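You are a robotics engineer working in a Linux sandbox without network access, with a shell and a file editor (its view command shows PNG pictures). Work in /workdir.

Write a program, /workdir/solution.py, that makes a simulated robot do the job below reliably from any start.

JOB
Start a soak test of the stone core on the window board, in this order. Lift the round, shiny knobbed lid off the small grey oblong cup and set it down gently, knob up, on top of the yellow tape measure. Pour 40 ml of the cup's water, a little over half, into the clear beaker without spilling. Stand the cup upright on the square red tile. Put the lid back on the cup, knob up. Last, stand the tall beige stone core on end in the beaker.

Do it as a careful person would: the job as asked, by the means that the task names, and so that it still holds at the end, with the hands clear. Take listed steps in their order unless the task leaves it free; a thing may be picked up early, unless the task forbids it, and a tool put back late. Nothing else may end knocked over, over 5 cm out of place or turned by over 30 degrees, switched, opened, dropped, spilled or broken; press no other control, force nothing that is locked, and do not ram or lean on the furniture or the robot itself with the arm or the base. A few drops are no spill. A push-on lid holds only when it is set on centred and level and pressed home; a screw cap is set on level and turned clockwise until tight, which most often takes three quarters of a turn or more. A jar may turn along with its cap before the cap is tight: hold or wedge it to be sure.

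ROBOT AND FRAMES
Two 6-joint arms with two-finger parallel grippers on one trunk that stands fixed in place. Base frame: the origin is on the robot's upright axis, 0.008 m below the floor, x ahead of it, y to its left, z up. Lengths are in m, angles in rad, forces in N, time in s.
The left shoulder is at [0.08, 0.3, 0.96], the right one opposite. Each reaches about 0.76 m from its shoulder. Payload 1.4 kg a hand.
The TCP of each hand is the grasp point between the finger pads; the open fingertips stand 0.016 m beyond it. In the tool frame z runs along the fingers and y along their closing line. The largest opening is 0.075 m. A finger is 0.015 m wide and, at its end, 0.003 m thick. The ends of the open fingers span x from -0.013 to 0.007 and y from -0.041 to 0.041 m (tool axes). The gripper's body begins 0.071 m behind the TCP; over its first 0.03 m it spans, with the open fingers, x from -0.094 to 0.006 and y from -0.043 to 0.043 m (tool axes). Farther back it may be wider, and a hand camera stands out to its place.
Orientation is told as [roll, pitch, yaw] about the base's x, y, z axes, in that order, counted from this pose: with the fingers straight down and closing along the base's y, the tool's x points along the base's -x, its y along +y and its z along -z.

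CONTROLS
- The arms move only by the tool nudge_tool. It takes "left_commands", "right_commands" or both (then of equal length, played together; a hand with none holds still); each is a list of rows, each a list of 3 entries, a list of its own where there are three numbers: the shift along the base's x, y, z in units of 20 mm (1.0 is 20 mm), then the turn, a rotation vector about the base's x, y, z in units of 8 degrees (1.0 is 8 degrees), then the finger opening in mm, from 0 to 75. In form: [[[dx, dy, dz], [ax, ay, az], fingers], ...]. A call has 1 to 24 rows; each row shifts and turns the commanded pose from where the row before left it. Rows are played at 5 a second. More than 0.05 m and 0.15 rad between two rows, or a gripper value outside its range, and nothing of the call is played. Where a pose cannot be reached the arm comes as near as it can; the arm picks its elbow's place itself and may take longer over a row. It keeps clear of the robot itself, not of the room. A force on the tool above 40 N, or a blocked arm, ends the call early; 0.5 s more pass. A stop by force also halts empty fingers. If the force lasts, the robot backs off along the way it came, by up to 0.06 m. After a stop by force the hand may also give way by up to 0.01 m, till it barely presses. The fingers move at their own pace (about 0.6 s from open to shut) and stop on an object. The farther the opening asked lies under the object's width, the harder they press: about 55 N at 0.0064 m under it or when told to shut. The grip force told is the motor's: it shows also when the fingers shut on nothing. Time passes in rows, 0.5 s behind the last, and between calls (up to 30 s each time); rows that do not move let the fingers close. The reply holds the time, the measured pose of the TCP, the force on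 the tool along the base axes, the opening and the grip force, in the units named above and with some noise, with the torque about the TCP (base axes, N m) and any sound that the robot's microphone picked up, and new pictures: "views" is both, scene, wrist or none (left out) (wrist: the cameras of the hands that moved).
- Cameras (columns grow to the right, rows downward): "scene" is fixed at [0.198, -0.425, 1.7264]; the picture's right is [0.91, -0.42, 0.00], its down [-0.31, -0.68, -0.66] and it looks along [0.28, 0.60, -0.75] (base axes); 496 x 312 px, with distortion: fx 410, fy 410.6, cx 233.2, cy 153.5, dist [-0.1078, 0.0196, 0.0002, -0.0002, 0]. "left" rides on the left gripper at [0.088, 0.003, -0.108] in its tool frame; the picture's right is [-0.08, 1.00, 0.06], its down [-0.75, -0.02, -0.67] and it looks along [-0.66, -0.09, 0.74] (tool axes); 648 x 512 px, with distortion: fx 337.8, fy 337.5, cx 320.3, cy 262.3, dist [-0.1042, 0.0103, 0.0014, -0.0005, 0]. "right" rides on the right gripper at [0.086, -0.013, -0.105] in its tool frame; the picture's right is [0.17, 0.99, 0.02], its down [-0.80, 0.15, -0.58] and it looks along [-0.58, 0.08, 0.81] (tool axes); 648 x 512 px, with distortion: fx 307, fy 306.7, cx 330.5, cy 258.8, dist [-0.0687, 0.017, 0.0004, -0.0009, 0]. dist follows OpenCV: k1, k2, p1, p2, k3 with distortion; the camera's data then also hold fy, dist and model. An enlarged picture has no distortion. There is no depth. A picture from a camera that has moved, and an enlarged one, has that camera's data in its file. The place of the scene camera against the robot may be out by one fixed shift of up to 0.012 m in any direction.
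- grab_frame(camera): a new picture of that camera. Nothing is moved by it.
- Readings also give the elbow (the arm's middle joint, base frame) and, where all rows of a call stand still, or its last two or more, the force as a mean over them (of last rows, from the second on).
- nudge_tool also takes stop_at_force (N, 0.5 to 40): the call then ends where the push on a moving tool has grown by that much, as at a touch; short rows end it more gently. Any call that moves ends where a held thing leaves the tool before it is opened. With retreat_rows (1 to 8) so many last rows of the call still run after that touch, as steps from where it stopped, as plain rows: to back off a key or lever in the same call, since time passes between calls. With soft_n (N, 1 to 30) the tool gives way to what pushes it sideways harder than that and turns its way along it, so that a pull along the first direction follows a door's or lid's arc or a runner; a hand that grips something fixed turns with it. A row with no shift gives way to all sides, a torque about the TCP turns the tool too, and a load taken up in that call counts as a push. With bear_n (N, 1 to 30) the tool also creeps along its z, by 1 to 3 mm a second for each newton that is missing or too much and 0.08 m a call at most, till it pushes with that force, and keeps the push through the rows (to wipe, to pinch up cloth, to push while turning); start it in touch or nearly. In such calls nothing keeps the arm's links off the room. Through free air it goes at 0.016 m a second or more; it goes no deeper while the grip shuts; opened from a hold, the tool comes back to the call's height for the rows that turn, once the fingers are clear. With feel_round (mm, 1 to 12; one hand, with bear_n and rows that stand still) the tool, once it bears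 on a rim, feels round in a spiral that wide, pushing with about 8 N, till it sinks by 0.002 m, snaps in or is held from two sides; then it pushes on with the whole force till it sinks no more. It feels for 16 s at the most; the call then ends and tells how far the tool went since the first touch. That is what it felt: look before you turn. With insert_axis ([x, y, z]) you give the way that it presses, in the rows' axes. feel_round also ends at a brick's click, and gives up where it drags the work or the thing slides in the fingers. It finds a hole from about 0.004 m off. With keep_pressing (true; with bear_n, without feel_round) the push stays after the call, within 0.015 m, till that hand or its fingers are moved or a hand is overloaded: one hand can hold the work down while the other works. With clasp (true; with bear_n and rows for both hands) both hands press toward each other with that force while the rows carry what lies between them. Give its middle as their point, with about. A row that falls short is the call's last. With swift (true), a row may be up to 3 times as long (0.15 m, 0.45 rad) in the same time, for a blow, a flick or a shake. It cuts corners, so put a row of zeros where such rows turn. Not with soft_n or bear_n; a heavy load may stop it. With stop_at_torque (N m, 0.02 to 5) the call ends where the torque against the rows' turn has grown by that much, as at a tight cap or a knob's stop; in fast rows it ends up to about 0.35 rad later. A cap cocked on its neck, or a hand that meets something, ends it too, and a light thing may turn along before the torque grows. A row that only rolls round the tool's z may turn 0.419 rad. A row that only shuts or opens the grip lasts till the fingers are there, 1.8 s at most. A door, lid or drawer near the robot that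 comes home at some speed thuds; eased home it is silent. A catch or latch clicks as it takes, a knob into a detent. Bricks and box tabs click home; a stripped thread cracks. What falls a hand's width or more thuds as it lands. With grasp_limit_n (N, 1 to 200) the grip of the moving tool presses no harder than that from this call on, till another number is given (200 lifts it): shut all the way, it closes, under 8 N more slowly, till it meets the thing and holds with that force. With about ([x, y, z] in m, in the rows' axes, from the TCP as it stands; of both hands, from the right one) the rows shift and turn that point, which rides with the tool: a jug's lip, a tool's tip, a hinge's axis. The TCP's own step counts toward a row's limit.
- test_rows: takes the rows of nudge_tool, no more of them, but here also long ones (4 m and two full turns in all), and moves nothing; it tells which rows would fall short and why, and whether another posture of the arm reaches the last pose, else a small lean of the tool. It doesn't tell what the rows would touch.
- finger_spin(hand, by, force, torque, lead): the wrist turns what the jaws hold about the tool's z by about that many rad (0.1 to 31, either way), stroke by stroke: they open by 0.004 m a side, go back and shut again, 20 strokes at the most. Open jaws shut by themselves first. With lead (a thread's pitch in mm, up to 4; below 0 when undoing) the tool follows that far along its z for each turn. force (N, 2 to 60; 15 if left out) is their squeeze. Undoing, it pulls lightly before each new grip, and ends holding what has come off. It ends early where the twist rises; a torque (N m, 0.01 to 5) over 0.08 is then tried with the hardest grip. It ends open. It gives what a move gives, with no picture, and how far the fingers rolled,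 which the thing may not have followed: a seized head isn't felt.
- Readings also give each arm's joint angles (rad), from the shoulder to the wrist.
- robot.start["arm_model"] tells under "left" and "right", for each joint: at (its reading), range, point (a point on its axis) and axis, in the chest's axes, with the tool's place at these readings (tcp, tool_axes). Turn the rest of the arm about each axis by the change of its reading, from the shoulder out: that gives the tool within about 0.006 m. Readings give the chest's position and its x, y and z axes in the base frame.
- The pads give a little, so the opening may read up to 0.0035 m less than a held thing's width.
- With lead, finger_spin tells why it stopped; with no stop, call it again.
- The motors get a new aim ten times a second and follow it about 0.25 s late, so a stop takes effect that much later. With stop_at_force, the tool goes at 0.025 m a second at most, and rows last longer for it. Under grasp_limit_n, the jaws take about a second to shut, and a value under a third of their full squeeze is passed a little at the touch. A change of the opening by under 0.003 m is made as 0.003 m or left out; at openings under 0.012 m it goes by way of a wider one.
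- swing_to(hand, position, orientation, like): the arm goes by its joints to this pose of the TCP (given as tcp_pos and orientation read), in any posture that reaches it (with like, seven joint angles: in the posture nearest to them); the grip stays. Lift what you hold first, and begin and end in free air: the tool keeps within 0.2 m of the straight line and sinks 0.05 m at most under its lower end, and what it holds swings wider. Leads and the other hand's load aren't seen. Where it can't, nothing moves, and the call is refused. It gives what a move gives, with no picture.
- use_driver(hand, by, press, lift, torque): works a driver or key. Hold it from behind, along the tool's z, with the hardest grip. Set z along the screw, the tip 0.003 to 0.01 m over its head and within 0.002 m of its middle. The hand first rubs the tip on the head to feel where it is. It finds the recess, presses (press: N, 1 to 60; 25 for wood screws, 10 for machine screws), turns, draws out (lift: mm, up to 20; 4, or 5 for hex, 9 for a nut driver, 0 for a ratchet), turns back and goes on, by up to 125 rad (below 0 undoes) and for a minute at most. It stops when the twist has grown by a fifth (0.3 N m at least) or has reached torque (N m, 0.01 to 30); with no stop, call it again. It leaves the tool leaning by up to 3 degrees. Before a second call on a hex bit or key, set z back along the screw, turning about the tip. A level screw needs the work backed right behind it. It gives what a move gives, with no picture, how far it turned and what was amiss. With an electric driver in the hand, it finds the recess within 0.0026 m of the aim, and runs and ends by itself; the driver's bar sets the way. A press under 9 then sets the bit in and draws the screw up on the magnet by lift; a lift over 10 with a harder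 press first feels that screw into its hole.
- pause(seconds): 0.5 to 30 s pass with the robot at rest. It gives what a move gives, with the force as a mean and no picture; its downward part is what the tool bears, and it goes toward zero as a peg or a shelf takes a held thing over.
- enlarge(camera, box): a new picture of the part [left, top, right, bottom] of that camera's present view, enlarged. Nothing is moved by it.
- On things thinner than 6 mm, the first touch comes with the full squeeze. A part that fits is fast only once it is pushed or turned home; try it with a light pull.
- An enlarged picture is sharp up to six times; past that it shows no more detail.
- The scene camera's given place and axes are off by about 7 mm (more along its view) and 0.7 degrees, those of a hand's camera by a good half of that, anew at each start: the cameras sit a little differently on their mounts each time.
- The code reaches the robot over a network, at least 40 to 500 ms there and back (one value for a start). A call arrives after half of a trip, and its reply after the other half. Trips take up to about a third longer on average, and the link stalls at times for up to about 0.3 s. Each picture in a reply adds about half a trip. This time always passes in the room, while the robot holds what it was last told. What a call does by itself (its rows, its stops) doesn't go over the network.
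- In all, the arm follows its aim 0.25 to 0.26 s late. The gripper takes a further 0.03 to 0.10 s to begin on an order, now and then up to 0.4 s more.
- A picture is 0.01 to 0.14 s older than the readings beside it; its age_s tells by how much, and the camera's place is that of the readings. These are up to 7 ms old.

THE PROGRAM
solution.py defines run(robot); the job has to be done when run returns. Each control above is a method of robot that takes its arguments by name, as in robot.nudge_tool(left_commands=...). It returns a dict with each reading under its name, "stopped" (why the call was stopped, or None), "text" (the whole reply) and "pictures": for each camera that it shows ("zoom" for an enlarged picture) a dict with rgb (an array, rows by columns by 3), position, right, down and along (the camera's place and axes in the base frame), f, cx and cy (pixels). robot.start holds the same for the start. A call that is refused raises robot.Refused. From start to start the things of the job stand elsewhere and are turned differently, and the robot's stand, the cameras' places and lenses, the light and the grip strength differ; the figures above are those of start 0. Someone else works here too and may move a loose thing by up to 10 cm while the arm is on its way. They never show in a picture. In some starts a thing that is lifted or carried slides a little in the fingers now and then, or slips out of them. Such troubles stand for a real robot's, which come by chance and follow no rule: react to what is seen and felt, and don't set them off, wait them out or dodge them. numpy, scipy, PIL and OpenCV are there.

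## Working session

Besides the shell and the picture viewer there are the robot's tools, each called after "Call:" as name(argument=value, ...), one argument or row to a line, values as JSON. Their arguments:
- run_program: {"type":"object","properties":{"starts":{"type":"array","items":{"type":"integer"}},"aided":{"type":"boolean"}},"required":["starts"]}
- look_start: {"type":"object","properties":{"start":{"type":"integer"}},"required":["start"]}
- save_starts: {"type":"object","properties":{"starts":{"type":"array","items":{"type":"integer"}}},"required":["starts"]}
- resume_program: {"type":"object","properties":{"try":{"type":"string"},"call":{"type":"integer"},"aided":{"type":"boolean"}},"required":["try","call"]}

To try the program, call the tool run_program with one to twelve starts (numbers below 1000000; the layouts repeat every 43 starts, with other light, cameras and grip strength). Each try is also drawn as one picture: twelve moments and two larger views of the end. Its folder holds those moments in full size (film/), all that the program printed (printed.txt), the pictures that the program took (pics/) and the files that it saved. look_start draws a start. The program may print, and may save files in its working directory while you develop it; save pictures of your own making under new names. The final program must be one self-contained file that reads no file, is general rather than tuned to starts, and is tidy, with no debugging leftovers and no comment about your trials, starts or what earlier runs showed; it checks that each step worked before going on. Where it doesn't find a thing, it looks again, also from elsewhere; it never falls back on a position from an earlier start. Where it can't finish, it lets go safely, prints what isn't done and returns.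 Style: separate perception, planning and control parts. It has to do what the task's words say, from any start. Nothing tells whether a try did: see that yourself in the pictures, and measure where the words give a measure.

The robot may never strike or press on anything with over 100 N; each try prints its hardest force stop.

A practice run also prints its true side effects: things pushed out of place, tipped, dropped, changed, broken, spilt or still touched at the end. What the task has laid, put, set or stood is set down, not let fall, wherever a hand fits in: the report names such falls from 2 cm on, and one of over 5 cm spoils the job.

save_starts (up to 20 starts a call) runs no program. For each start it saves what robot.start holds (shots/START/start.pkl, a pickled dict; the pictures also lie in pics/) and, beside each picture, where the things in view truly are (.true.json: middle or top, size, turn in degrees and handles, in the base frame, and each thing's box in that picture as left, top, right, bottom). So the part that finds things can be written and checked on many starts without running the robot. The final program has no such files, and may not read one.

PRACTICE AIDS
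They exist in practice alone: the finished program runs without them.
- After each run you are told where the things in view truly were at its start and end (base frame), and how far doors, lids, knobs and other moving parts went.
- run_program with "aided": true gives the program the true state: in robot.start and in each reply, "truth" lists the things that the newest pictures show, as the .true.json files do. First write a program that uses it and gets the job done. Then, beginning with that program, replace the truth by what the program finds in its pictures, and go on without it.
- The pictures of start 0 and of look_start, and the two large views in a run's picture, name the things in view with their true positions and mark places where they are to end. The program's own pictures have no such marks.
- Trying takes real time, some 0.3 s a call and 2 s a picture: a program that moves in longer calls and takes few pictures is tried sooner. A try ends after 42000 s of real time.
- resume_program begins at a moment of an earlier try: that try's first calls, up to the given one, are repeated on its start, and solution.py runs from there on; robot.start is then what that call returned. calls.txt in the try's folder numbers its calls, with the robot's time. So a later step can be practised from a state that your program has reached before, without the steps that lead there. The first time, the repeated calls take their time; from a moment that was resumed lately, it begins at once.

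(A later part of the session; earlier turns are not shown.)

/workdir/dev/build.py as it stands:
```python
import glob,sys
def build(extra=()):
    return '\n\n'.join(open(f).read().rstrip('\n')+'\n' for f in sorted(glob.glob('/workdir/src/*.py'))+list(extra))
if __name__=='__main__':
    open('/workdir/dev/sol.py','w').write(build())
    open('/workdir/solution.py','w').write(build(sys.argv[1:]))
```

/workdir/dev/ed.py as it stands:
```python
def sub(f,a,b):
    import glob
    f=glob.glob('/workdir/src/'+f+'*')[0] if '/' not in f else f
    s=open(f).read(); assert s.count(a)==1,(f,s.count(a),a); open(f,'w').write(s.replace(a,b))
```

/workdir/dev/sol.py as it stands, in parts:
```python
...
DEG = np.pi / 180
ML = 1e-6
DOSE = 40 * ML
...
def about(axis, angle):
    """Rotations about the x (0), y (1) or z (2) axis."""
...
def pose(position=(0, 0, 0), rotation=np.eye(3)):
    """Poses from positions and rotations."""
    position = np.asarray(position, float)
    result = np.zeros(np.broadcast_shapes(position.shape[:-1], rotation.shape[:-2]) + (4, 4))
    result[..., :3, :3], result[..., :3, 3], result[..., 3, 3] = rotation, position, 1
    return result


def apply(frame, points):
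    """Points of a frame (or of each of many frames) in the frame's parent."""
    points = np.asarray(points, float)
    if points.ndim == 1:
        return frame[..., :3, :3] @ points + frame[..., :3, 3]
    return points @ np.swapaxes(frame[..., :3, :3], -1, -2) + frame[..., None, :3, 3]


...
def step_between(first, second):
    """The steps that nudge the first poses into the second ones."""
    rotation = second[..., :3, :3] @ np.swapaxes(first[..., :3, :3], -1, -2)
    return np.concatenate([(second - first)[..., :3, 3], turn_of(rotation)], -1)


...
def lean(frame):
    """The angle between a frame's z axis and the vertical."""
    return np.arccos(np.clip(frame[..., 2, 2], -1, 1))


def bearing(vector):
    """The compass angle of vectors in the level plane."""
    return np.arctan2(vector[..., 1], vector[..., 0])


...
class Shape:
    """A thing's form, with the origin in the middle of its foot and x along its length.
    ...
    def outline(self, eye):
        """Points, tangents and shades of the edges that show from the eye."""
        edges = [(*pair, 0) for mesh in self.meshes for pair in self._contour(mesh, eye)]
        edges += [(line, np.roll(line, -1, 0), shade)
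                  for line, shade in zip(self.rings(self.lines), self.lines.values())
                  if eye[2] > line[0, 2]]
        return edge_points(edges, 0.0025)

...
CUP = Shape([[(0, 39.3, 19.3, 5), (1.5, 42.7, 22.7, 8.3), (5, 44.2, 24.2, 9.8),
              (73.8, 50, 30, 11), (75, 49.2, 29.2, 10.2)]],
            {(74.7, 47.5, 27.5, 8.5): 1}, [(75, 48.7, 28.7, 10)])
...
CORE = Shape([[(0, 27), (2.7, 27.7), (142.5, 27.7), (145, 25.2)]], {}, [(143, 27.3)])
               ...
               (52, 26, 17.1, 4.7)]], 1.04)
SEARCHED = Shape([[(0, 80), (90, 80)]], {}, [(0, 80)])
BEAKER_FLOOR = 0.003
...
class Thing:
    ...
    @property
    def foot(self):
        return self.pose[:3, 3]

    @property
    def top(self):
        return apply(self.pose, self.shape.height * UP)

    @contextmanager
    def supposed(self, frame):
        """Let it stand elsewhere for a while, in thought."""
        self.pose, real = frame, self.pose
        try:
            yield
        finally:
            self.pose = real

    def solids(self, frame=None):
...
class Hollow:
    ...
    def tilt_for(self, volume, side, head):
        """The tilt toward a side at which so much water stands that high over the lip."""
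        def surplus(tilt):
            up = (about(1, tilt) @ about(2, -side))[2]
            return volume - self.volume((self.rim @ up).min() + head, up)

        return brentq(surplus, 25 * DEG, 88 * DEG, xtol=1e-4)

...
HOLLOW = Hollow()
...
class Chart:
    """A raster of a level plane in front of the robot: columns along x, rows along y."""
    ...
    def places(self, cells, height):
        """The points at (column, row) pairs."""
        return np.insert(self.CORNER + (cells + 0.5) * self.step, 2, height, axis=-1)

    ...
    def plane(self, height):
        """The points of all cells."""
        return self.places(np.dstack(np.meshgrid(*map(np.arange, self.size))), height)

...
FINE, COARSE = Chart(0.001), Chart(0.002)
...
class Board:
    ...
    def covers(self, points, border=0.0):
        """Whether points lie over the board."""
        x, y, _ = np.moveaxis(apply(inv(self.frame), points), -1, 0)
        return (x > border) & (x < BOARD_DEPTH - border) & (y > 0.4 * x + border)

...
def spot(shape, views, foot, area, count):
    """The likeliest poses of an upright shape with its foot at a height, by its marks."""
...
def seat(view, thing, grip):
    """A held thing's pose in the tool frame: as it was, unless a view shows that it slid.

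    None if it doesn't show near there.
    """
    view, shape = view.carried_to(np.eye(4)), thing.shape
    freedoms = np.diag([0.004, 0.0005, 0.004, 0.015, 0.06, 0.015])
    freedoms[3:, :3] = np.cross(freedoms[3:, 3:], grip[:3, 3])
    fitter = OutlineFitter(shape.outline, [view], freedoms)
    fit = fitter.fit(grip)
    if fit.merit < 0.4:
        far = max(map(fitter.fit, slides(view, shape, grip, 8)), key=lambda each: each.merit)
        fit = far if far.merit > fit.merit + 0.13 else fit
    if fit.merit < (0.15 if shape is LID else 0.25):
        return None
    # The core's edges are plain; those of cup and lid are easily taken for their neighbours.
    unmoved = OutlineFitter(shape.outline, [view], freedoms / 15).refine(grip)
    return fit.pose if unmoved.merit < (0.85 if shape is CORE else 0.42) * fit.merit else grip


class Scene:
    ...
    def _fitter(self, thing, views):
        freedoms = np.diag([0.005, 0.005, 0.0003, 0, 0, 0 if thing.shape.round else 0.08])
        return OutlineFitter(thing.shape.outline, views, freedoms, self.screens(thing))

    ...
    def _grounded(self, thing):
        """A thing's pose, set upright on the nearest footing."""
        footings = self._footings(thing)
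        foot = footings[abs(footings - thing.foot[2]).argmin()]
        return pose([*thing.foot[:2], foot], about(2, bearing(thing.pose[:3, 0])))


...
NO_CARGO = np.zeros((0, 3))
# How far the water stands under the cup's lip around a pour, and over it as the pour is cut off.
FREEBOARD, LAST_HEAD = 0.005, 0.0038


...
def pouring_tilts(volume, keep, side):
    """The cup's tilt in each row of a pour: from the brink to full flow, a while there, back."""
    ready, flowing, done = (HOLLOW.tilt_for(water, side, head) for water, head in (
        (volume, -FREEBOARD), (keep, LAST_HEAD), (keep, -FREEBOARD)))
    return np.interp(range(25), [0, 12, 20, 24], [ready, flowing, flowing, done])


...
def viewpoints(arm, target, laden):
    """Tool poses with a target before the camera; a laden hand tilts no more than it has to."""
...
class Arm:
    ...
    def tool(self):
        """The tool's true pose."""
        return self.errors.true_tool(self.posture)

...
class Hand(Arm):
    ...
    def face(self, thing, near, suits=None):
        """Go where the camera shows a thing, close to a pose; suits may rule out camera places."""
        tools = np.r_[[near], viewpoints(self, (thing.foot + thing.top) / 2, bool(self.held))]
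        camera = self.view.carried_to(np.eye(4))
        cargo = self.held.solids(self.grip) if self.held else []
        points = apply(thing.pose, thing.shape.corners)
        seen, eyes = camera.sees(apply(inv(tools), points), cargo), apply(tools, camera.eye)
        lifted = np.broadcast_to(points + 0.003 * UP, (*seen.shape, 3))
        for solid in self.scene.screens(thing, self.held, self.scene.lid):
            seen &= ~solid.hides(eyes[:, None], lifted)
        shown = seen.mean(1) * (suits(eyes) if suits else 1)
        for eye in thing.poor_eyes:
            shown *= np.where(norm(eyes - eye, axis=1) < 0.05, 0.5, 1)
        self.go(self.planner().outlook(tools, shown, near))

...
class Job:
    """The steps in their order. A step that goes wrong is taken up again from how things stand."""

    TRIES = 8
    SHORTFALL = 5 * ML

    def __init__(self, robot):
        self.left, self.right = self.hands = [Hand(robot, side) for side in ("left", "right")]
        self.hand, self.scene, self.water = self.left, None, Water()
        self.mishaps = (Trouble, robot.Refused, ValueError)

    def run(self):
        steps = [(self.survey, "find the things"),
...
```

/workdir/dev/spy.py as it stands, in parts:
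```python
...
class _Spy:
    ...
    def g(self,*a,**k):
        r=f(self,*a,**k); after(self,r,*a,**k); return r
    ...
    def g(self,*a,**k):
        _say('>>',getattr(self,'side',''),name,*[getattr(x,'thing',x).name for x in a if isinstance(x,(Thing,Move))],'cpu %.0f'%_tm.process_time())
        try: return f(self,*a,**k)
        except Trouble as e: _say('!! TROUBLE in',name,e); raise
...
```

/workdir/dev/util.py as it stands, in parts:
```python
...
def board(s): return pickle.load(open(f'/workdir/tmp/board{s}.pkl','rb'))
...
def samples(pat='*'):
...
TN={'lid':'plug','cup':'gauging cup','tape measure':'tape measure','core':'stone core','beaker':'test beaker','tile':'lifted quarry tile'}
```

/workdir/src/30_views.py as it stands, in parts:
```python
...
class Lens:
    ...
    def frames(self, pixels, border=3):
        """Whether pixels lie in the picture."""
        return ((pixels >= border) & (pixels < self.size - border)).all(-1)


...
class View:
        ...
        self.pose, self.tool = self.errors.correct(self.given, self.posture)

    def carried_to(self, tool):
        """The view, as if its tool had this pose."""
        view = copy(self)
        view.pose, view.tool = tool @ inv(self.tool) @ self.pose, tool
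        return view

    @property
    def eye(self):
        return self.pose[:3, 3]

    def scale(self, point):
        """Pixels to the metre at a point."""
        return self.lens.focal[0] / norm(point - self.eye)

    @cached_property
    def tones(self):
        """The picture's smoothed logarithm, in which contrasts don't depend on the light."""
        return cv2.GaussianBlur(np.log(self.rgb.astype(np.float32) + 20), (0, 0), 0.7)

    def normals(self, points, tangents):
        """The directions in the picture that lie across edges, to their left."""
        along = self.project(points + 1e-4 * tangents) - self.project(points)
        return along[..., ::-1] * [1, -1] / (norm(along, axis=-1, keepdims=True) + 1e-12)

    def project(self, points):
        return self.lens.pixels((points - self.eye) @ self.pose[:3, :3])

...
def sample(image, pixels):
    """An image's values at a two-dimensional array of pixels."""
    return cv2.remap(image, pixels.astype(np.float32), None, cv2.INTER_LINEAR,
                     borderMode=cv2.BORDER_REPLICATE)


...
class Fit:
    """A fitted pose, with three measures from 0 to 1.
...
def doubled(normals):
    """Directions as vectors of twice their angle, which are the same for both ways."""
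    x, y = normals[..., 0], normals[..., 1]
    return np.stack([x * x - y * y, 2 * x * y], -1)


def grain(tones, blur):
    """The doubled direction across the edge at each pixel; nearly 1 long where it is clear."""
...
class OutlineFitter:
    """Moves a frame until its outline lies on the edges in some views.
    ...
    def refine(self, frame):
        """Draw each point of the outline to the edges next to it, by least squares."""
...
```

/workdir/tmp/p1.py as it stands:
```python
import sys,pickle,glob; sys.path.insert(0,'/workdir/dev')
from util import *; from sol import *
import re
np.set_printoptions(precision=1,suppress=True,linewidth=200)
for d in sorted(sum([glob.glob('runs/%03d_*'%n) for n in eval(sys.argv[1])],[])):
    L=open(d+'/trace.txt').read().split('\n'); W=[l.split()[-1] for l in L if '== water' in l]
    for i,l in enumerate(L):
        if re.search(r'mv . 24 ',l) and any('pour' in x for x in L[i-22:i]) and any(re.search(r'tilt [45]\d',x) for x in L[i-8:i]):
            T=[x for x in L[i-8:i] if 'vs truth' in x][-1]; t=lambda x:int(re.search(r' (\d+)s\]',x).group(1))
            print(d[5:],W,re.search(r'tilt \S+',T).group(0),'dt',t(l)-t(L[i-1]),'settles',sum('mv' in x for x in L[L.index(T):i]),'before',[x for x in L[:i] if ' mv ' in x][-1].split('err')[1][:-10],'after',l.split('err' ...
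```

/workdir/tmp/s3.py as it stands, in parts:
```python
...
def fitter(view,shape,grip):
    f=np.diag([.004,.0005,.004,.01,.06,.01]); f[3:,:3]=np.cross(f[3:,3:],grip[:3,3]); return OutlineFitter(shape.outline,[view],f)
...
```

View /workdir/tmp/a.png

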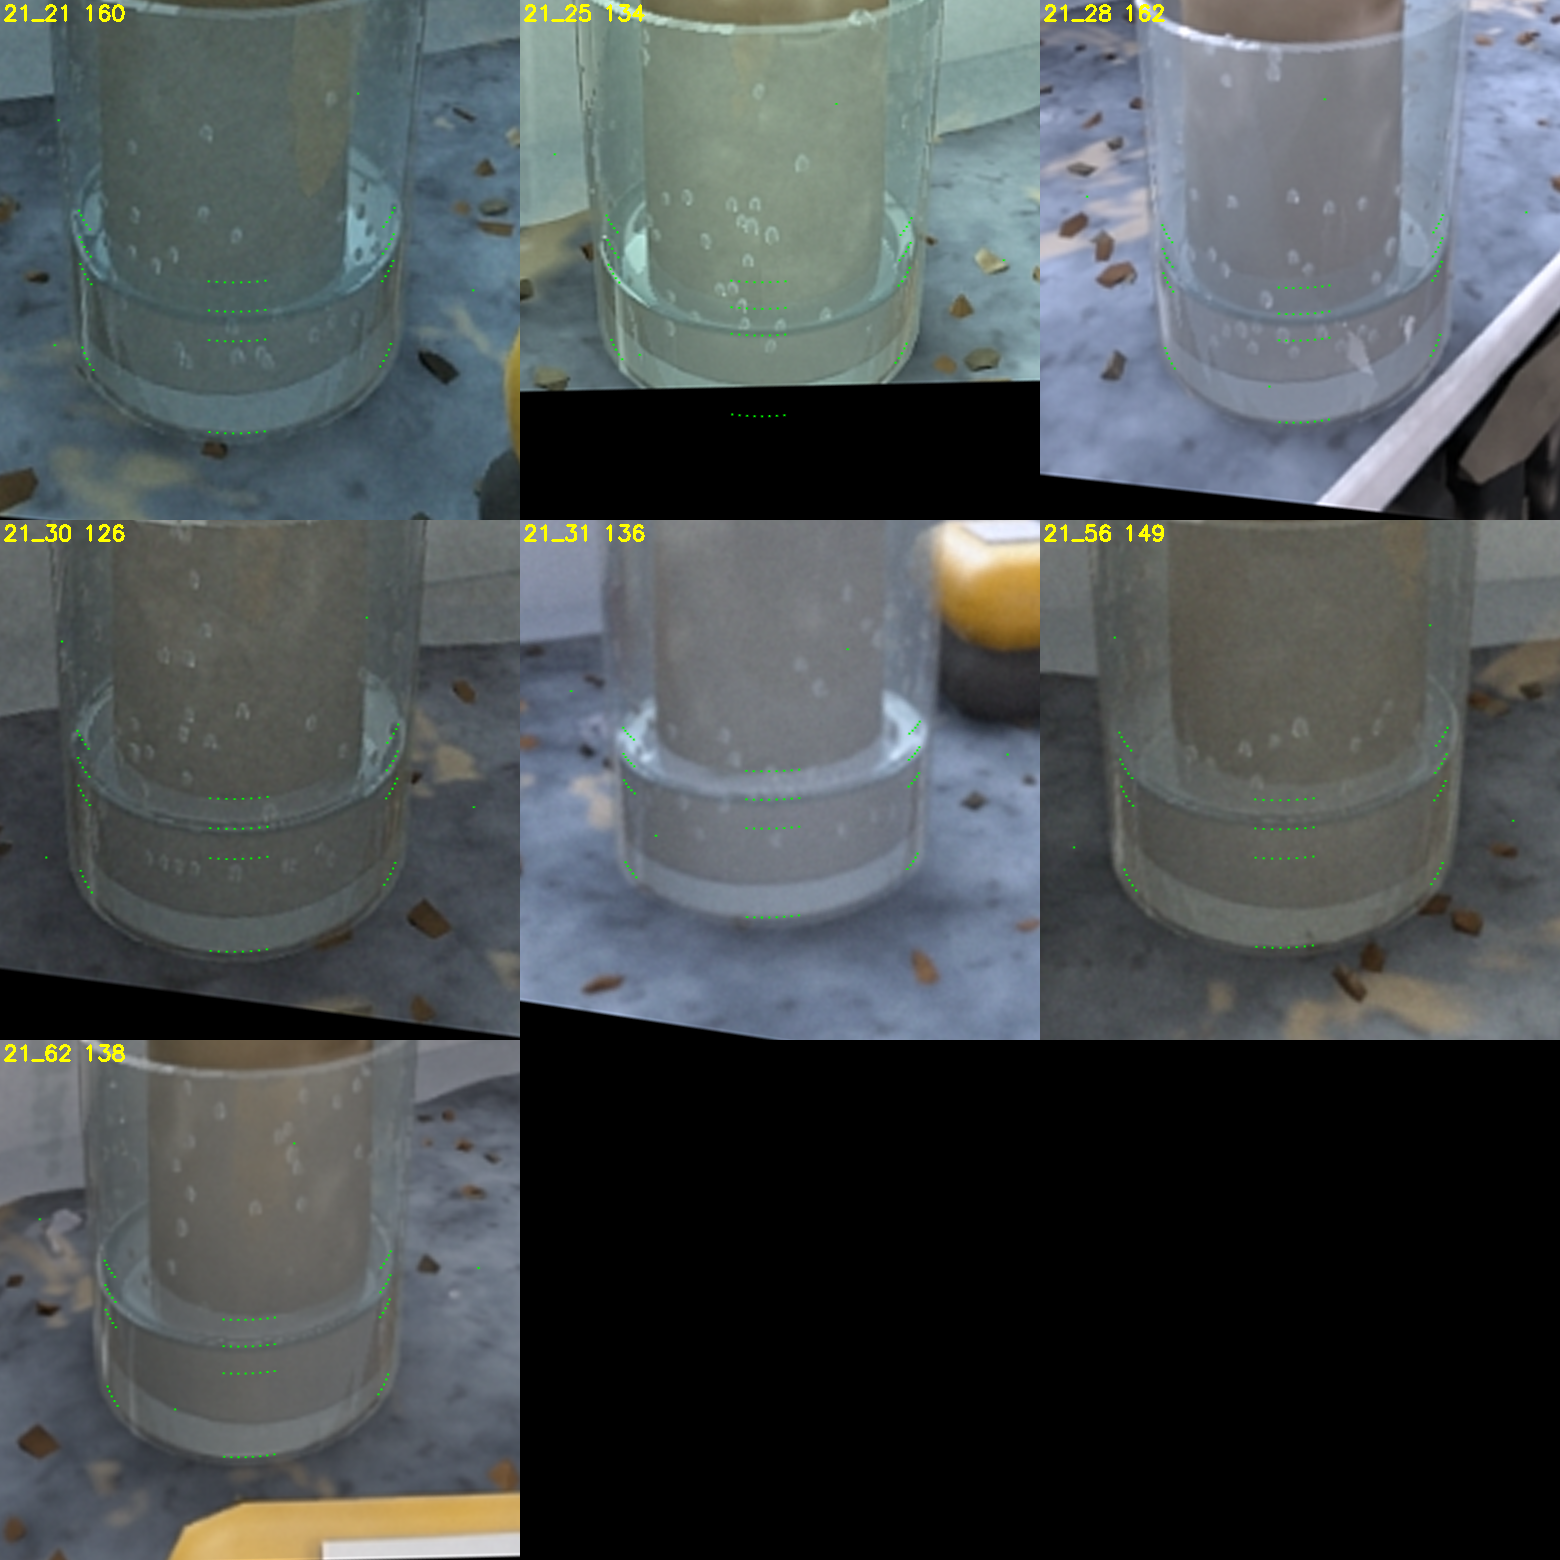

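```bash
cd /workdir && export OMP_NUM_THREADS=1; for s in 21 25 66; do echo "== $s"; grep -A1 "look H:cup" runs/021_start$s/trace.txt | grep -v "^--" | sed 's/ [+.?][a-z]* [0-9]*\/[0-9]* \[[^]]*\]//g; s/vs truth.*cup/cup/' | paste - - | sed 's/  */ /g' | cut -c1-150 | tail -14; done; for s in 21 25 66 30 31 56 62; do grep -B2 "look H:cup" runs/021_start$s/trace.txt | grep -o "open .*" | tr -d 'open' | tr '\n' ' '; python3 - <<EOF
import pickle
f=open('runs/021_start$s/rec.pkl','rb'); F=[]
try:
    while 1:
        a,k,r=pickle.load(f)
        if .057<r.get('left_opening',0)<.062: F.append(r['left_grasp_force'])
except EOFError: print($s,F[2:5])
EOF
done
```

```text
== 21
[52 75s] look H:cup 100/95 [-0. -0.4 -0.4][ 0.5 -0.2 0.2]	[52 75s] cup [14 3 -3] tilt 0.5/1
[54 78s] look H:cup 100/93 [-0.2 -0.4 -0.6][ 0.8 -0.5 -0.2]	[54 78s] cup [13 2 -3] tilt 0.8/1
[56 83s] look H:cup 100/97 [-4.7 0.3 1.2][ 0.3 -4.4 0.2]	[56 83s] cup [11 2 -4] tilt 0.5/3
[59 88s] look H:cup 100/95 [-4.4 0.4 1.8][-0.7 -3.6 -0.6]	[59 88s] cup [12 4 -4] tilt 44.8/42
[63 100s] look H:cup 100/93 [-4.1 0.3 1.5][ 0. -3.7 0.2]	[63 100s] cup [11 2 -5] tilt 0.2/4
[66 104s] look H:cup 100/95 [-4. -0.2 1.4][ 0.8 -3.5 0.2]	[66 104s] cup [12 2 -5] tilt 0.3/3
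[84 125s] look H:cup 100/92 [-0.4 0.2 -0.3][ 0.2 -0.8 0.1]	[84 125s] cup [12 3 -2] tilt 0.6/1
[86 127s] look H:cup 100/96 [-1. -0.3 -0.2][ 0.6 -1.2 0.2]	[86 127s] cup [12 3 -2] tilt 0.3/0
[88 130s] look H:cup 100/92 [-0.6 0.1 -0.1][ 0.3 -1. 0.4]	[88 130s] cup [13 3 -2] tilt 0.4/1
[91 135s] look H:cup 100/86 [-3.7 0.3 0.4][ 0.2 -3.4 0.3]	[91 135s] cup [11 5 -3] tilt 52.9/51
[95 148s] look H:cup 100/93 [-4.8 1.5 1.1][-0.6 -3.4 1. ]	[95 148s] cup [12 3 -2] tilt 3.7/4
[98 151s] look H:cup 100/94 [-0.1 -0.2 -0.3][ 0.4 -0.3 -0.1]	[98 151s] cup [12 3 -2] tilt 0.3/1
== 25
[54 101s] look H:cup 69/98 [ 1.1 -0.3 -0.7][-0.2 -0.3 0.1]	[54 101s] cup [-12 -4 4] tilt 0.5/1
[56 104s] look H:cup 68/93 [ 1.5 -0.1 -0.8][-0.4 -0.2 0. ]	[56 104s] cup [-12 -5 4] tilt 0.5/1
[58 111s] look H:cup 70/94 [ 0.2 -0.4 0.5][-1.2 -0.4 -0.4]	[58 111s] cup [-12 -5 2] tilt 0.8/1
[61 118s] look H:cup 70/98 [-2.1 -0.5 2.3][ 0. -1.5 0.1]	[61 118s] cup [-12 -6 4] tilt 45.8/44
[65 134s] look H:cup 71/96 [-4.9 0.6 0.9][ 0.2 -4.5 0.3]	[65 134s] cup [-11 -3 2] tilt 5.4/6
[68 139s] look H:cup 71/94 [-0.5 -0.1 0. ][ 0.1 -0.4 -0.1]	[68 139s] cup [-10 -5 1] tilt 0.8/1
== 66
[63 91s] look H:cup 100/90 [-0.8 -0. -0.2][ 0.4 -0.5 -0.1]	[63 91s] cup [-4 5 1] tilt 1.3/1
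[66 96s] look H:cup 86/77 [0.1 0. 1.3][1.1 0.8 0.7]	[66 96s] cup [-4 4 1] tilt 0.6/0
[85 124s] look H:cup 100/89 [-0.9 0.3 -0.2][ 0.5 -0.8 0.4]	[85 124s] cup [-2 6 1] tilt 0.3/0
[87 127s] look H:cup 100/90 [-0.6 0.4 0. ][ 0.1 -0.3 0.4]	[87 127s] cup [-4 6 -1] tilt 0.4/0
[89 132s] look H:cup 100/87 [-2.3 0.9 1.6][-0.5 -1.4 0.5]	[89 132s] cup [-6 5 -1] tilt 0.4/2
[92 137s] look H:cup 100/91 [-2.8 0.2 1.5][-0.3 -1.9 -0.2]	[92 137s] cup [-5 6 0] tilt 44.2/43
[97 150s] look H:cup 100/92 [-3.1 0.5 0.8][ 0.3 -3.1 0.4]	[97 150s] cup [-6 6 -2] tilt 0.4/2
[100 153s] look H:cup 100/92 [-3.5 0.3 0.7][ 0.5 -3.4 0.5]	[100 153s] cup [-8 6 -1] tilt 0.5/3
 58.5  58.5  58.5  58.1  58.1  58.1  58.0  58.0  58.3  58.3  58.3  58.3  58.0  57.9  57.9  57.9 21 [42.4, 43.3, 40.6]
 58.5  58.5  58.5  58.5  58.5  58.2  57.7  57.7 25 [44.7, 44.7, 45.0]
 2.6  2.6  2.6  58.7  58.7  58.7  58.4  58.4  58.4  58.1  58.1 66 [42.0, 42.3, 41.3]
 58.4  58.4  58.4  58.4  58.4  58.4  58.4  58.4  58.4 30 [39.7, 39.6, 39.7]
 58.4  58.4  58.4  58.4  58.4  58.1  58.1 31 [40.8, 40.7, 40.5]
 59.2  59.2  59.2  59.2  59.2  59.2  58.8  58.8  58.8 56 [40.8, 40.5, 40.1]
 58.6  58.6  58.6  58.6  58.6  58.6  58.3  58.3  58.3 62 [40.7, 40.7, 41.2]
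```

```bash
cd /workdir && export OMP_NUM_THREADS=1; cat > tmp/j4.py <<'EOF'
import sys; sys.path.insert(0,'/workdir/dev')
from util import *; from sol import *
cv2.setNumThreads(1); R=[]; 
for name,S,u in samples(sys.argv[1]):
    if u['held']!='cup' or u['view'].posture.opening<.05: continue
    if not R: print(u['truth'][TN['cup']])
    R.append((name,u['n'],u['view'],u['grip'][0],u['truth'][TN['cup']]))
pickle.dump(R,open('tmp/cups.pkl','wb')); print(len(R))
EOF
python3 tmp/j4.py "[12][0167]_*"
cat > tmp/j5.py <<'EOF'
import sys; sys.path.insert(0,'/workdir/dev')
from util import *; from sol import *
cv2.setNumThreads(1); R=pickle.load(open('tmp/cups.pkl','rb')); O=[]
for name,n,v,grip,T in R:
    if name=='17_10' and 53<n<72: grip=g10
    g10=grip
    view=v.carried_to(np.eye(4))
    freedoms = np.diag([0.004, 0.0005, 0.004, 0.015, 0.06, 0.015]); freedoms[3:, :3] = np.cross(freedoms[3:, 3:], grip[:3, 3])
    fit = OutlineFitter(CUP.outline, [view], freedoms).fit(grip); still=OutlineFitter(CUP.outline, [view], freedoms/15).refine(grip)
    e=[lean(v.tool@g)/DEG-T['tilt'] for g in (grip,fit.pose)]
    O.append((fit.merit,still.merit/fit.merit,*e,fit.support))
    if max(map(abs,e))>1.25: print(name,n,'merit %.2f sup %.2f ratio %.2f rot %.1f old %.1f new %.1f tilt %d eye %.0f'%(fit.merit,fit.support,O[-1][1],step_between(grip,fit.pose)[4]/DEG,*e,T['tilt'],1000*apply(inv(grip),view.eye)[2]-75))
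O=np.array(O)
for r in(0,.42,.6,.7,.8,.9,2): e=np.where(O[:,1]<r,O[:,3],O[:,2]); print(r,np.sqrt((e**2).mean()).round(2),(abs(e)>1.5).sum(),(abs(e)>2.5).sum())
EOF
python3 tmp/j5.py
```

```text
{'name': 'gauging cup', 'centre': [0.56, -0.026, 0.931], 'size': [0.1, 0.06, 0.075], 'yaw': -128.0, 'tilt': 0, 'foot_top_z': [0.893, 0.968]}
211
16_11 87 merit 0.65 sup 0.92 ratio 0.99 rot 0.0 old -1.5 new -1.5 tilt 5 eye -48
16_11 92 merit 0.74 sup 0.92 ratio 1.05 rot 0.8 old -1.3 new -0.5 tilt 5 eye -48
16_12 60 merit 0.73 sup 0.99 ratio 0.81 rot -2.0 old 0.3 new 1.8 tilt 0 eye -52
16_12 62 merit 0.60 sup 0.89 ratio 0.90 rot -2.1 old 0.8 new -1.3 tilt 5 eye -53
16_29 72 merit 0.68 sup 0.92 ratio 0.92 rot 3.7 old 0.7 new 3.0 tilt 0 eye -57
16_9 59 merit 0.71 sup 0.92 ratio 0.88 rot 2.3 old -0.3 new 1.9 tilt 1 eye -3
16_9 62 merit 0.65 sup 0.88 ratio 0.44 rot -0.8 old -1.5 new -1.6 tilt 2 eye -8
17_0 102 merit 0.71 sup 0.92 ratio 0.76 rot -1.2 old 0.2 new 1.4 tilt 0 eye -7
17_0 129 merit 0.66 sup 0.90 ratio 0.93 rot 3.0 old 0.3 new 3.3 tilt 0 eye -16
17_0 131 merit 0.63 sup 0.87 ratio 0.55 rot -3.2 old 3.0 new 0.6 tilt 0 eye -22
17_1 99 merit 0.57 sup 0.91 ratio 0.88 rot -1.7 old -0.1 new 1.5 tilt 1 eye -19
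17_10 51 merit 0.63 sup 0.92 ratio 0.58 rot 1.5 old 0.1 new 1.5 tilt 0 eye 7
17_10 55 merit 0.62 sup 0.91 ratio 0.54 rot 4.4 old -0.4 new 2.9 tilt 1 eye 7
17_10 58 merit 0.48 sup 0.79 ratio 0.64 rot 3.3 old 0.1 new 1.8 tilt 43 eye 7
17_10 71 merit 0.49 sup 0.78 ratio 0.55 rot 3.6 old 0.4 new 3.4 tilt 1 eye 7
17_6 84 merit 0.56 sup 0.84 ratio 0.51 rot -1.5 old 0.1 new 1.6 tilt 0 eye -26
17_6 99 merit 0.64 sup 0.94 ratio 0.85 rot 0.5 old 1.6 new 1.1 tilt 1 eye -24
20_15 85 merit 0.72 sup 0.94 ratio 0.78 rot -1.2 old 0.5 new 1.6 tilt 0 eye -20
20_16 52 merit 0.69 sup 0.89 ratio 0.93 rot 1.6 old 0.3 new 1.7 tilt 0 eye -32
20_16 54 merit 0.74 sup 0.97 ratio 0.82 rot -2.0 old -0.8 new 1.3 tilt 1 eye -32
20_16 64 merit 0.75 sup 0.97 ratio 0.89 rot -1.5 old 0.1 new 1.6 tilt 1 eye -32
20_16 67 merit 0.72 sup 0.95 ratio 0.86 rot -1.3 old 0.2 new 1.5 tilt 1 eye -32
20_18 54 merit 0.68 sup 0.94 ratio 0.08 rot -1.4 old 0.2 new 1.3 tilt 0 eye -10
20_18 58 merit 0.69 sup 0.95 ratio 0.95 rot 0.2 old 1.5 new 1.3 tilt 0 eye -8
20_18 66 merit 0.69 sup 0.92 ratio 0.51 rot -2.6 old -2.3 new 0.5 tilt 3 eye -9
20_18 69 merit 0.64 sup 0.93 ratio 0.50 rot -2.8 old -2.1 new 0.8 tilt 3 eye -9
20_20 54 merit 0.74 sup 0.95 ratio 0.19 rot -1.5 old 0.1 new 1.6 tilt 0 eye -15
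20_20 56 merit 0.76 sup 0.93 ratio 1.01 rot 0.4 old 1.7 new 1.4 tilt 0 eye -13
20_22 62 merit 0.66 sup 0.93 ratio 1.00 rot -0.3 old 1.0 new 1.3 tilt 1 eye -14
20_22 65 merit 0.68 sup 0.94 ratio 0.96 rot -0.0 old -1.4 new -1.3 tilt 46 eye -14
20_22 72 merit 0.58 sup 0.87 ratio 0.30 rot -3.0 old -2.8 new 0.2 tilt 4 eye -14
20_57 56 merit 0.60 sup 0.88 ratio 0.56 rot 0.1 old -1.5 new -0.4 tilt 2 eye -12
21_21 56 merit 0.74 sup 0.97 ratio 0.49 rot -4.5 old -2.6 new 1.1 tilt 3 eye -8
21_21 59 merit 0.71 sup 0.95 ratio 0.45 rot -3.6 old 2.8 new 0.4 tilt 42 eye -8
21_21 63 merit 0.71 sup 0.93 ratio 0.61 rot -3.7 old -3.8 new -0.4 tilt 4 eye -8
21_21 66 merit 0.68 sup 0.95 ratio 0.48 rot -3.5 old -2.7 new 0.2 tilt 3 eye -8
21_21 86 merit 0.75 sup 0.96 ratio 0.88 rot -1.2 old 0.3 new 1.4 tilt 0 eye -8
21_21 91 merit 0.67 sup 0.86 ratio 0.47 rot -3.4 old 2.0 new -0.4 tilt 51 eye -8
21_21 95 merit 0.71 sup 0.92 ratio 0.43 rot -3.3 old -3.9 new -0.4 tilt 4 eye -8
21_25 61 merit 0.65 sup 0.98 ratio 0.40 rot -1.7 old 1.9 new 1.0 tilt 44 eye -11
21_25 65 merit 0.82 sup 0.97 ratio 0.31 rot -4.5 old -5.1 new -0.6 tilt 6 eye -11
21_28 85 merit 0.68 sup 0.94 ratio 0.42 rot -3.7 old -3.9 new -0.4 tilt 4 eye -10
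21_28 88 merit 0.66 sup 0.87 ratio 0.35 rot -3.1 old 2.6 new 0.6 tilt 42 eye -10
21_28 93 merit 0.71 sup 0.96 ratio 0.72 rot -1.7 old -0.4 new 1.4 tilt 4 eye -6
21_31 58 merit 0.48 sup 0.81 ratio 0.74 rot -1.4 old 0.4 new 1.4 tilt 0 eye -16
21_56 75 merit 0.59 sup 0.84 ratio 1.09 rot 3.2 old 0.9 new 1.3 tilt 1 eye -10
21_56 84 merit 0.73 sup 0.93 ratio 0.92 rot 2.5 old 0.8 new 1.7 tilt 0 eye -10
21_62 56 merit 0.68 sup 0.90 ratio 0.89 rot -1.2 old 0.4 new 1.4 tilt 0 eye -16
21_62 67 merit 0.73 sup 0.94 ratio 0.79 rot -1.1 old 0.1 new 1.3 tilt 1 eye -16
21_66 89 merit 0.54 sup 0.86 ratio 0.78 rot -1.3 old -1.6 new -0.7 tilt 2 eye -14
21_66 97 merit 0.69 sup 0.93 ratio 0.44 rot -3.1 old -1.6 new 1.4 tilt 2 eye -14
21_66 100 merit 0.61 sup 0.93 ratio 0.52 rot -3.4 old -2.5 new 0.8 tilt 3 eye -14
0 1.02 21 11
0.42 0.92 18 8
0.6 0.76 11 3
0.7 0.73 11 2
0.8 0.76 11 2
0.9 0.82 15 2
2 0.9 17 4
```

```bash
cd /workdir && export OMP_NUM_THREADS=1; cp -r src tmp/src_021; cat > tmp/e6.py <<'EOF'
import sys; sys.path.insert(0,'dev')
from ed import sub
sub('40','''    # The core's edges are plain; those of cup and lid are easily taken for their neighbours.
    unmoved = OutlineFitter(shape.outline, [view], freedoms / 15).refine(grip)
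    return fit.pose if unmoved.merit < (0.85 if shape is CORE else 0.42) * fit.merit else grip
''','''    # An edge is easily taken for its neighbour: the less clear a fit, the more it has to gain.
    unmoved = OutlineFitter(shape.outline, [view], freedoms / 15).refine(grip)
    return fit.pose if unmoved.merit < fit.merit**2 else grip
''')
sub('50','''# How far the water stands under the cup's lip around a pour, and over it as the pour is cut off.
FREEBOARD, LAST_HEAD = 0.005, 0.0038
''','''# How far the water stands under the cup's lip before and after a pour, and how high over it
# when a very small pour and a whole dose are cut off.
FREEBOARD, LAST_HEADS = 0.005, (0.0027, 0.0038)
''')
sub('50','''    ready, flowing, done = (HOLLOW.tilt_for(water, side, head) for water, head in (
        (volume, -FREEBOARD), (keep, LAST_HEAD), (keep, -FREEBOARD)))
''','''    ready, done = (HOLLOW.tilt_for(water, side, -FREEBOARD) for water in (volume, keep))
    flowing = HOLLOW.tilt_for(keep, side, np.interp(volume - keep, (0, DOSE), LAST_HEADS))
''')
sub('90','SHORTFALL = 5 * ML','SHORTFALL = 3 * ML')
# fallen core
sub('25','''SEARCHED = Shape(''','''# The core on its side: the marks that it is spotted by, and its own frame within theirs.
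LYING_CORE = Shape([[(0, 72, 27, 2), (55, 72, 27, 2)]], {}, [(28, 72, 28, 2), (28, 72, 33, 2)])
FALLEN = pose([-CORE.height / 2, 0, 0.0277], about(1, np.pi / 2))
SEARCHED = Shape(''')
sub('25','''    @contextmanager
    def supposed''','''    @property
    def middle(self):
        return (self.foot + self.top) / 2

    @property
    def lying(self):
        return self.shape is CORE and lean(self.pose) > 45 * DEG

    @contextmanager
    def supposed''')
sub('75','viewpoints(self, (thing.foot + thing.top) / 2, bool(self.held))','viewpoints(self, thing.middle, bool(self.held))')
sub('40','''        freedoms = np.diag([0.005, 0.005, 0.0003, 0, 0, 0 if thing.shape.round else 0.08])
''','''        turns = thing.lying or not thing.shape.round
        freedoms = np.diag([0.005, 0.005, 0.0003, 0, 0, 0.08 * turns])
''')
sub('40','''        """A thing's pose, set upright on the nearest footing."""
''','''        """A thing's pose, set upright on the nearest footing, or laid level on the board."""
        if thing.lying:
            along = about(2, bearing(thing.top - thing.foot))
            return pose([*thing.middle[:2], self.board.height], along) @ FALLEN
''')
EOF
python3 tmp/e6.py; python3 dev/build.py dev/spy.py; cat > tmp/l1.py <<'EOF'
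import sys,time; sys.path.insert(0,'/workdir/dev')
from util import *; from sol import *
cv2.setNumThreads(1); np.set_printoptions(precision=0,suppress=True)
marks={'a':[(28,72,28,2),(28,72,33,2)],'b':[(28,72,28,2),(28,72,33,2),(28,72,39,2),(28,72,46,2)],'c':[(45,72,21,2)]}
for name,S,u in samples('21_66'):
    if not 146<u['n']<200: continue
    v=u['view']; T=pose(np.array([.538-.004,.011+.007,S.board.height])); area=S.board.covers(COARSE.plane(S.board.height),.005); o=[]
    S.core.missing=True; fitter=S._fitter(replace(S.core,pose=FALLEN),[v])
    for k,m in marks.items():
        t=time.time(); L=Shape(LYING_CORE.parts,{},m); C=spot(L,[v],S.board.height,area,4); F=[fitter.fit(c@FALLEN) for c in C]; j=np.argmax([f.merit*(f.shown>.5) for f in F]); f=F[j]
        o.append('%s%d %d/%d %s %d'%(k,j,100*f.shown,100*f.support,1000*((f.pose@inv(FALLEN))-T)[:2,3],bearing(f.pose[:3,2])/DEG))
    e=v.eye-T[:3,3]; print(u['n'],'el %d d %d'%(np.arcsin(e[2]/norm(e))/DEG,1000*norm(e)),*o,'%.1fs'%(time.time()-t),sep=' | ')
EOF
python3 tmp/l1.py
```

```text
147 | el 54 d 284 | a3 100/44 [  49. -202.] 0 | b1 100/44 [  49. -202.] 0 | c0 100/50 [ -13. -216.] 12 | 0.3s
149 | el 41 d 262 | a3 81/91 [ 1. -1.] 108 | b1 100/46 [-16. -90.] -4 | c2 100/44 [-17. -87.] 163 | 0.3s
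151 | el 34 d 265 | a3 100/41 [  -6. -233.] 17 | b3 100/84 [ 1. -1.] 108 | c3 100/42 [-50. -92.] 5 | 0.3s
153 | el 33 d 325 | a2 92/40 [-78.  14.] 89 | b2 100/33 [-63.   1.] 88 | c2 100/40 [-21. -88.] -174 | 0.3s
155 | el 31 d 339 | a1 97/38 [ 59. 375.] 4 | b0 97/36 [ 60. 375.] 4 | c2 100/54 [-25.   3.] 90 | 0.3s
157 | el 27 d 382 | a2 100/37 [  8. 420.] 94 | b0 98/41 [ 53. 377.] 4 | c2 99/32 [  2. 374.] 3 | 0.3s
159 | el 26 d 391 | a0 73/41 [ 65. 390.] 3 | b1 100/47 [  8. 427.] 94 | c1 66/54 [109. 357.] 94 | 0.3s
162 | el 42 d 335 | a0 68/49 [-56. -38.] 88 | b2 100/40 [-13. -87.] -2 | c0 78/35 [ -57. -109.] 88 | 0.3s
164 | el 33 d 310 | a0 100/42 [  -6. -232.] 16 | b0 100/43 [  -6. -232.] 16 | c2 100/49 [ -42. -166.] 18 | 0.3s
166 | el 42 d 317 | a3 100/48 [ 11. -31.] 108 | b2 83/19 [-58.   0.] 88 | c0 100/34 [ -71. -110.] 88 | 0.3s
168 | el 47 d 337 | a3 98/36 [-62.   0.] 88 | b1 100/39 [-58.   1.] 88 | c3 100/47 [-1.  4.] 108 | 0.3s
170 | el 41 d 392 | a0 96/34 [ 73. 379.] 4 | b3 71/51 [  0. 164.] 14 | c3 100/38 [   8. -113.] 14 | 0.3s
172 | el 35 d 425 | a0 100/39 [ 10. 428.] 94 | b0 100/32 [ 10. 426.] 93 | c3 62/59 [ 41. 163.] 3 | 0.3s
174 | el 37 d 458 | a2 100/58 [ 10. 431.] 94 | b0 100/54 [ 11. 426.] 94 | c1 100/56 [-55. 565.] 88 | 0.3s
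177 | el 43 d 331 | a1 90/97 [ 2. -1.] 108 | b0 90/97 [ 1. -1.] 108 | c0 72/48 [-24.  -6.] 104 | 0.3s
179 | el 37 d 289 | a1 100/94 [ 1. -1.] 108 | b1 100/94 [ 1. -1.] 108 | c3 100/49 [-17.  -5.] 107 | 0.3s
181 | el 29 d 298 | a1 61/47 [-11. 151.] 28 | b0 100/91 [ 2. -1.] 108 | c2 100/37 [-42.  35.] 14 | 0.3s
183 | el 24 d 293 | a0 57/44 [ -4. 160.] 13 | b0 57/45 [ -4. 160.] 13 | c2 56/47 [  9. 163.] 13 | 0.3s
185 | el 22 d 310 | a2 86/55 [ 57. 372.] 4 | b0 86/55 [ 57. 372.] 4 | c3 66/33 [  3. 147.] 23 | 0.3s
187 | el 36 d 364 | a0 95/38 [ 68. 381.] 4 | b0 100/38 [ 12. 425.] 94 | c2 76/48 [ 36. 179.] 18 | 0.3s
189 | el 27 d 380 | a2 100/47 [ 10. 426.] 94 | b2 51/52 [ 72. 427.] 97 | c3 68/63 [ 80. 344.] 91 | 0.2s
192 | el 43 d 250 | a3 82/94 [ 1. -1.] 108 | b2 82/94 [ 1. -1.] 108 | c1 70/46 [-17.  -7.] 109 | 0.3s
194 | el 37 d 210 | a1 100/90 [ 1. -1.] 109 | b2 100/90 [ 1. -1.] 109 | c0 100/29 [  89. -173.] 136 | 0.3s
196 | el 26 d 267 | a0 72/39 [-20. 149.] 14 | b0 72/39 [-20. 149.] 14 | c3 100/53 [-31.   0.] 93 | 0.3s
198 | el 29 d 260 | a1 61/35 [ 96. 191.] 24 | b3 87/42 [-25. 109.] 99 | c3 100/25 [ 27. -24.] 87 | 0.3s
```

```bash
cd /workdir && export OMP_NUM_THREADS=1; cat > tmp/e7.py <<'EOF'
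import sys; sys.path.insert(0,'dev')
from ed import sub
sub('25','''# The core on its side: the marks that it is spotted by, and its own frame within theirs.
LYING_CORE = Shape([[(0, 72, 27, 2), (55, 72, 27, 2)]], {}, [(28, 72, 28, 2), (28, 72, 33, 2)])
''','''# The core's pose when it lies along x with its middle over the origin.
''')
sub('40','''def gauge(view, cup):''','''def spot_fallen(view, places, count):
    """The likeliest poses of the core on its side, over one of the places."""
    def best(frames):
        usual = frames.mean(0)
        points, tangents, _ = (each[::3] for each in CORE.outline(apply(inv(usual), view.eye)))
        across = doubled(view.normals(apply(usual, points), tangents @ usual[:3, :3].T))
        pixels = view.project(apply(frames, points))
        scores = ((sample(edges, pixels) * across).sum(2) * view.lens.frames(pixels)).mean(1)
        return Fit(frames[scores.argmax()], score=scores.max())

    edges = grain(view.tones, 3)
    fits = [best(pose(some, about(2, yaw * DEG)) @ FALLEN)
            for some in np.array_split(places, 8) for yaw in range(-90, 90, 9)]
    return [fit.pose for fit in sorted(fits, key=lambda fit: fit.score)[-count:]]


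def gauge(view, cup):''')
EOF
python3 tmp/e7.py; python3 dev/build.py dev/spy.py; cat > tmp/l1.py <<'EOF'
import sys,time; sys.path.insert(0,'/workdir/dev')
from util import *; from sol import *
cv2.setNumThreads(1); np.set_printoptions(precision=0,suppress=True)
for name,S,u in samples('21_66'):
    if not 146<u['n']<200: continue
    v=u['view']; T=pose(np.array([.538-.004,.011+.007,S.board.height])); P=Chart(.007).plane(S.board.height); P=P[S.board.covers(P,.02)]; o=[]
    S.core.missing=True; fitter=S._fitter(replace(S.core,pose=FALLEN),[v])
    t=time.time(); C=spot_fallen(v,P,8)[::-1]; F=[fitter.fit(c) for c in C]; j=np.argmax([f.merit*(f.shown>.5) for f in F]); f=F[j]; g=fitter.fit(T@pose(rotation=about(2,108*DEG))@FALLEN)
    o.append('%d %d/%d %s %d; true %d/%d'%(j,100*f.shown,100*f.support,1000*((f.pose@inv(FALLEN))-T)[:2,3],bearing(f.pose[:3,2])/DEG,100*g.shown,100*g.support))
    e=v.eye-T[:3,3]; print(u['n'],*o,'%.1fs'%(time.time()-t),sep=' | ')
EOF
python3 tmp/l1.py
```

```text
147 | 4 100/54 [  52. -170.] 11; true 35/97 | 0.6s
149 | 0 81/93 [ 1. -2.] -71; true 81/91 | 0.6s
151 | 0 100/87 [ 1. -2.] -71; true 100/88 | 0.6s
153 | 6 100/92 [ 1. -2.] -71; true 100/92 | 0.6s
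155 | 2 100/89 [ 1. -2.] -71; true 100/86 | 0.6s
157 | 0 69/94 [ 1. -2.] -70; true 69/95 | 0.6s
159 | 1 100/49 [  8. 430.] -85; true 0/0 | 0.6s
162 | 0 75/95 [ 1. -2.] -71; true 76/95 | 0.6s
164 | 0 100/90 [ 1. -2.] -71; true 100/84 | 0.6s
166 | 7 100/92 [ 1. -2.] -71; true 100/91 | 0.6s
168 | 2 100/92 [ 1. -2.] -71; true 100/89 | 0.6s
170 | 0 100/94 [ 2. -2.] -71; true 100/94 | 0.6s
172 | 3 90/95 [ 1. -2.] -71; true 90/95 | 0.6s
174 | 3 100/64 [ 11. 429.] -85; true 14/84 | 0.6s
177 | 0 88/96 [ 1. -2.] -71; true 89/97 | 0.6s
179 | 0 100/93 [ 1. -2.] -71; true 100/94 | 0.6s
181 | 2 100/91 [ 1. -2.] -71; true 100/91 | 0.6s
183 | 2 100/96 [ 2. -2.] -71; true 100/94 | 0.6s
185 | 0 100/95 [ 1. -2.] -71; true 100/92 | 0.6s
187 | 0 100/41 [ 11. 425.] -85; true 32/84 | 0.6s
189 | 7 100/49 [ 10. 431.] 94; true 0/0 | 0.5s
192 | 1 82/96 [ 0. -2.] -71; true 82/94 | 0.6s
194 | 0 100/88 [ 1. -2.] -71; true 100/92 | 0.6s
196 | 0 100/94 [ 1. -2.] -71; true 100/88 | 0.6s
198 | 2 100/96 [ 1. -2.] -71; true 100/96 | 0.6s
```

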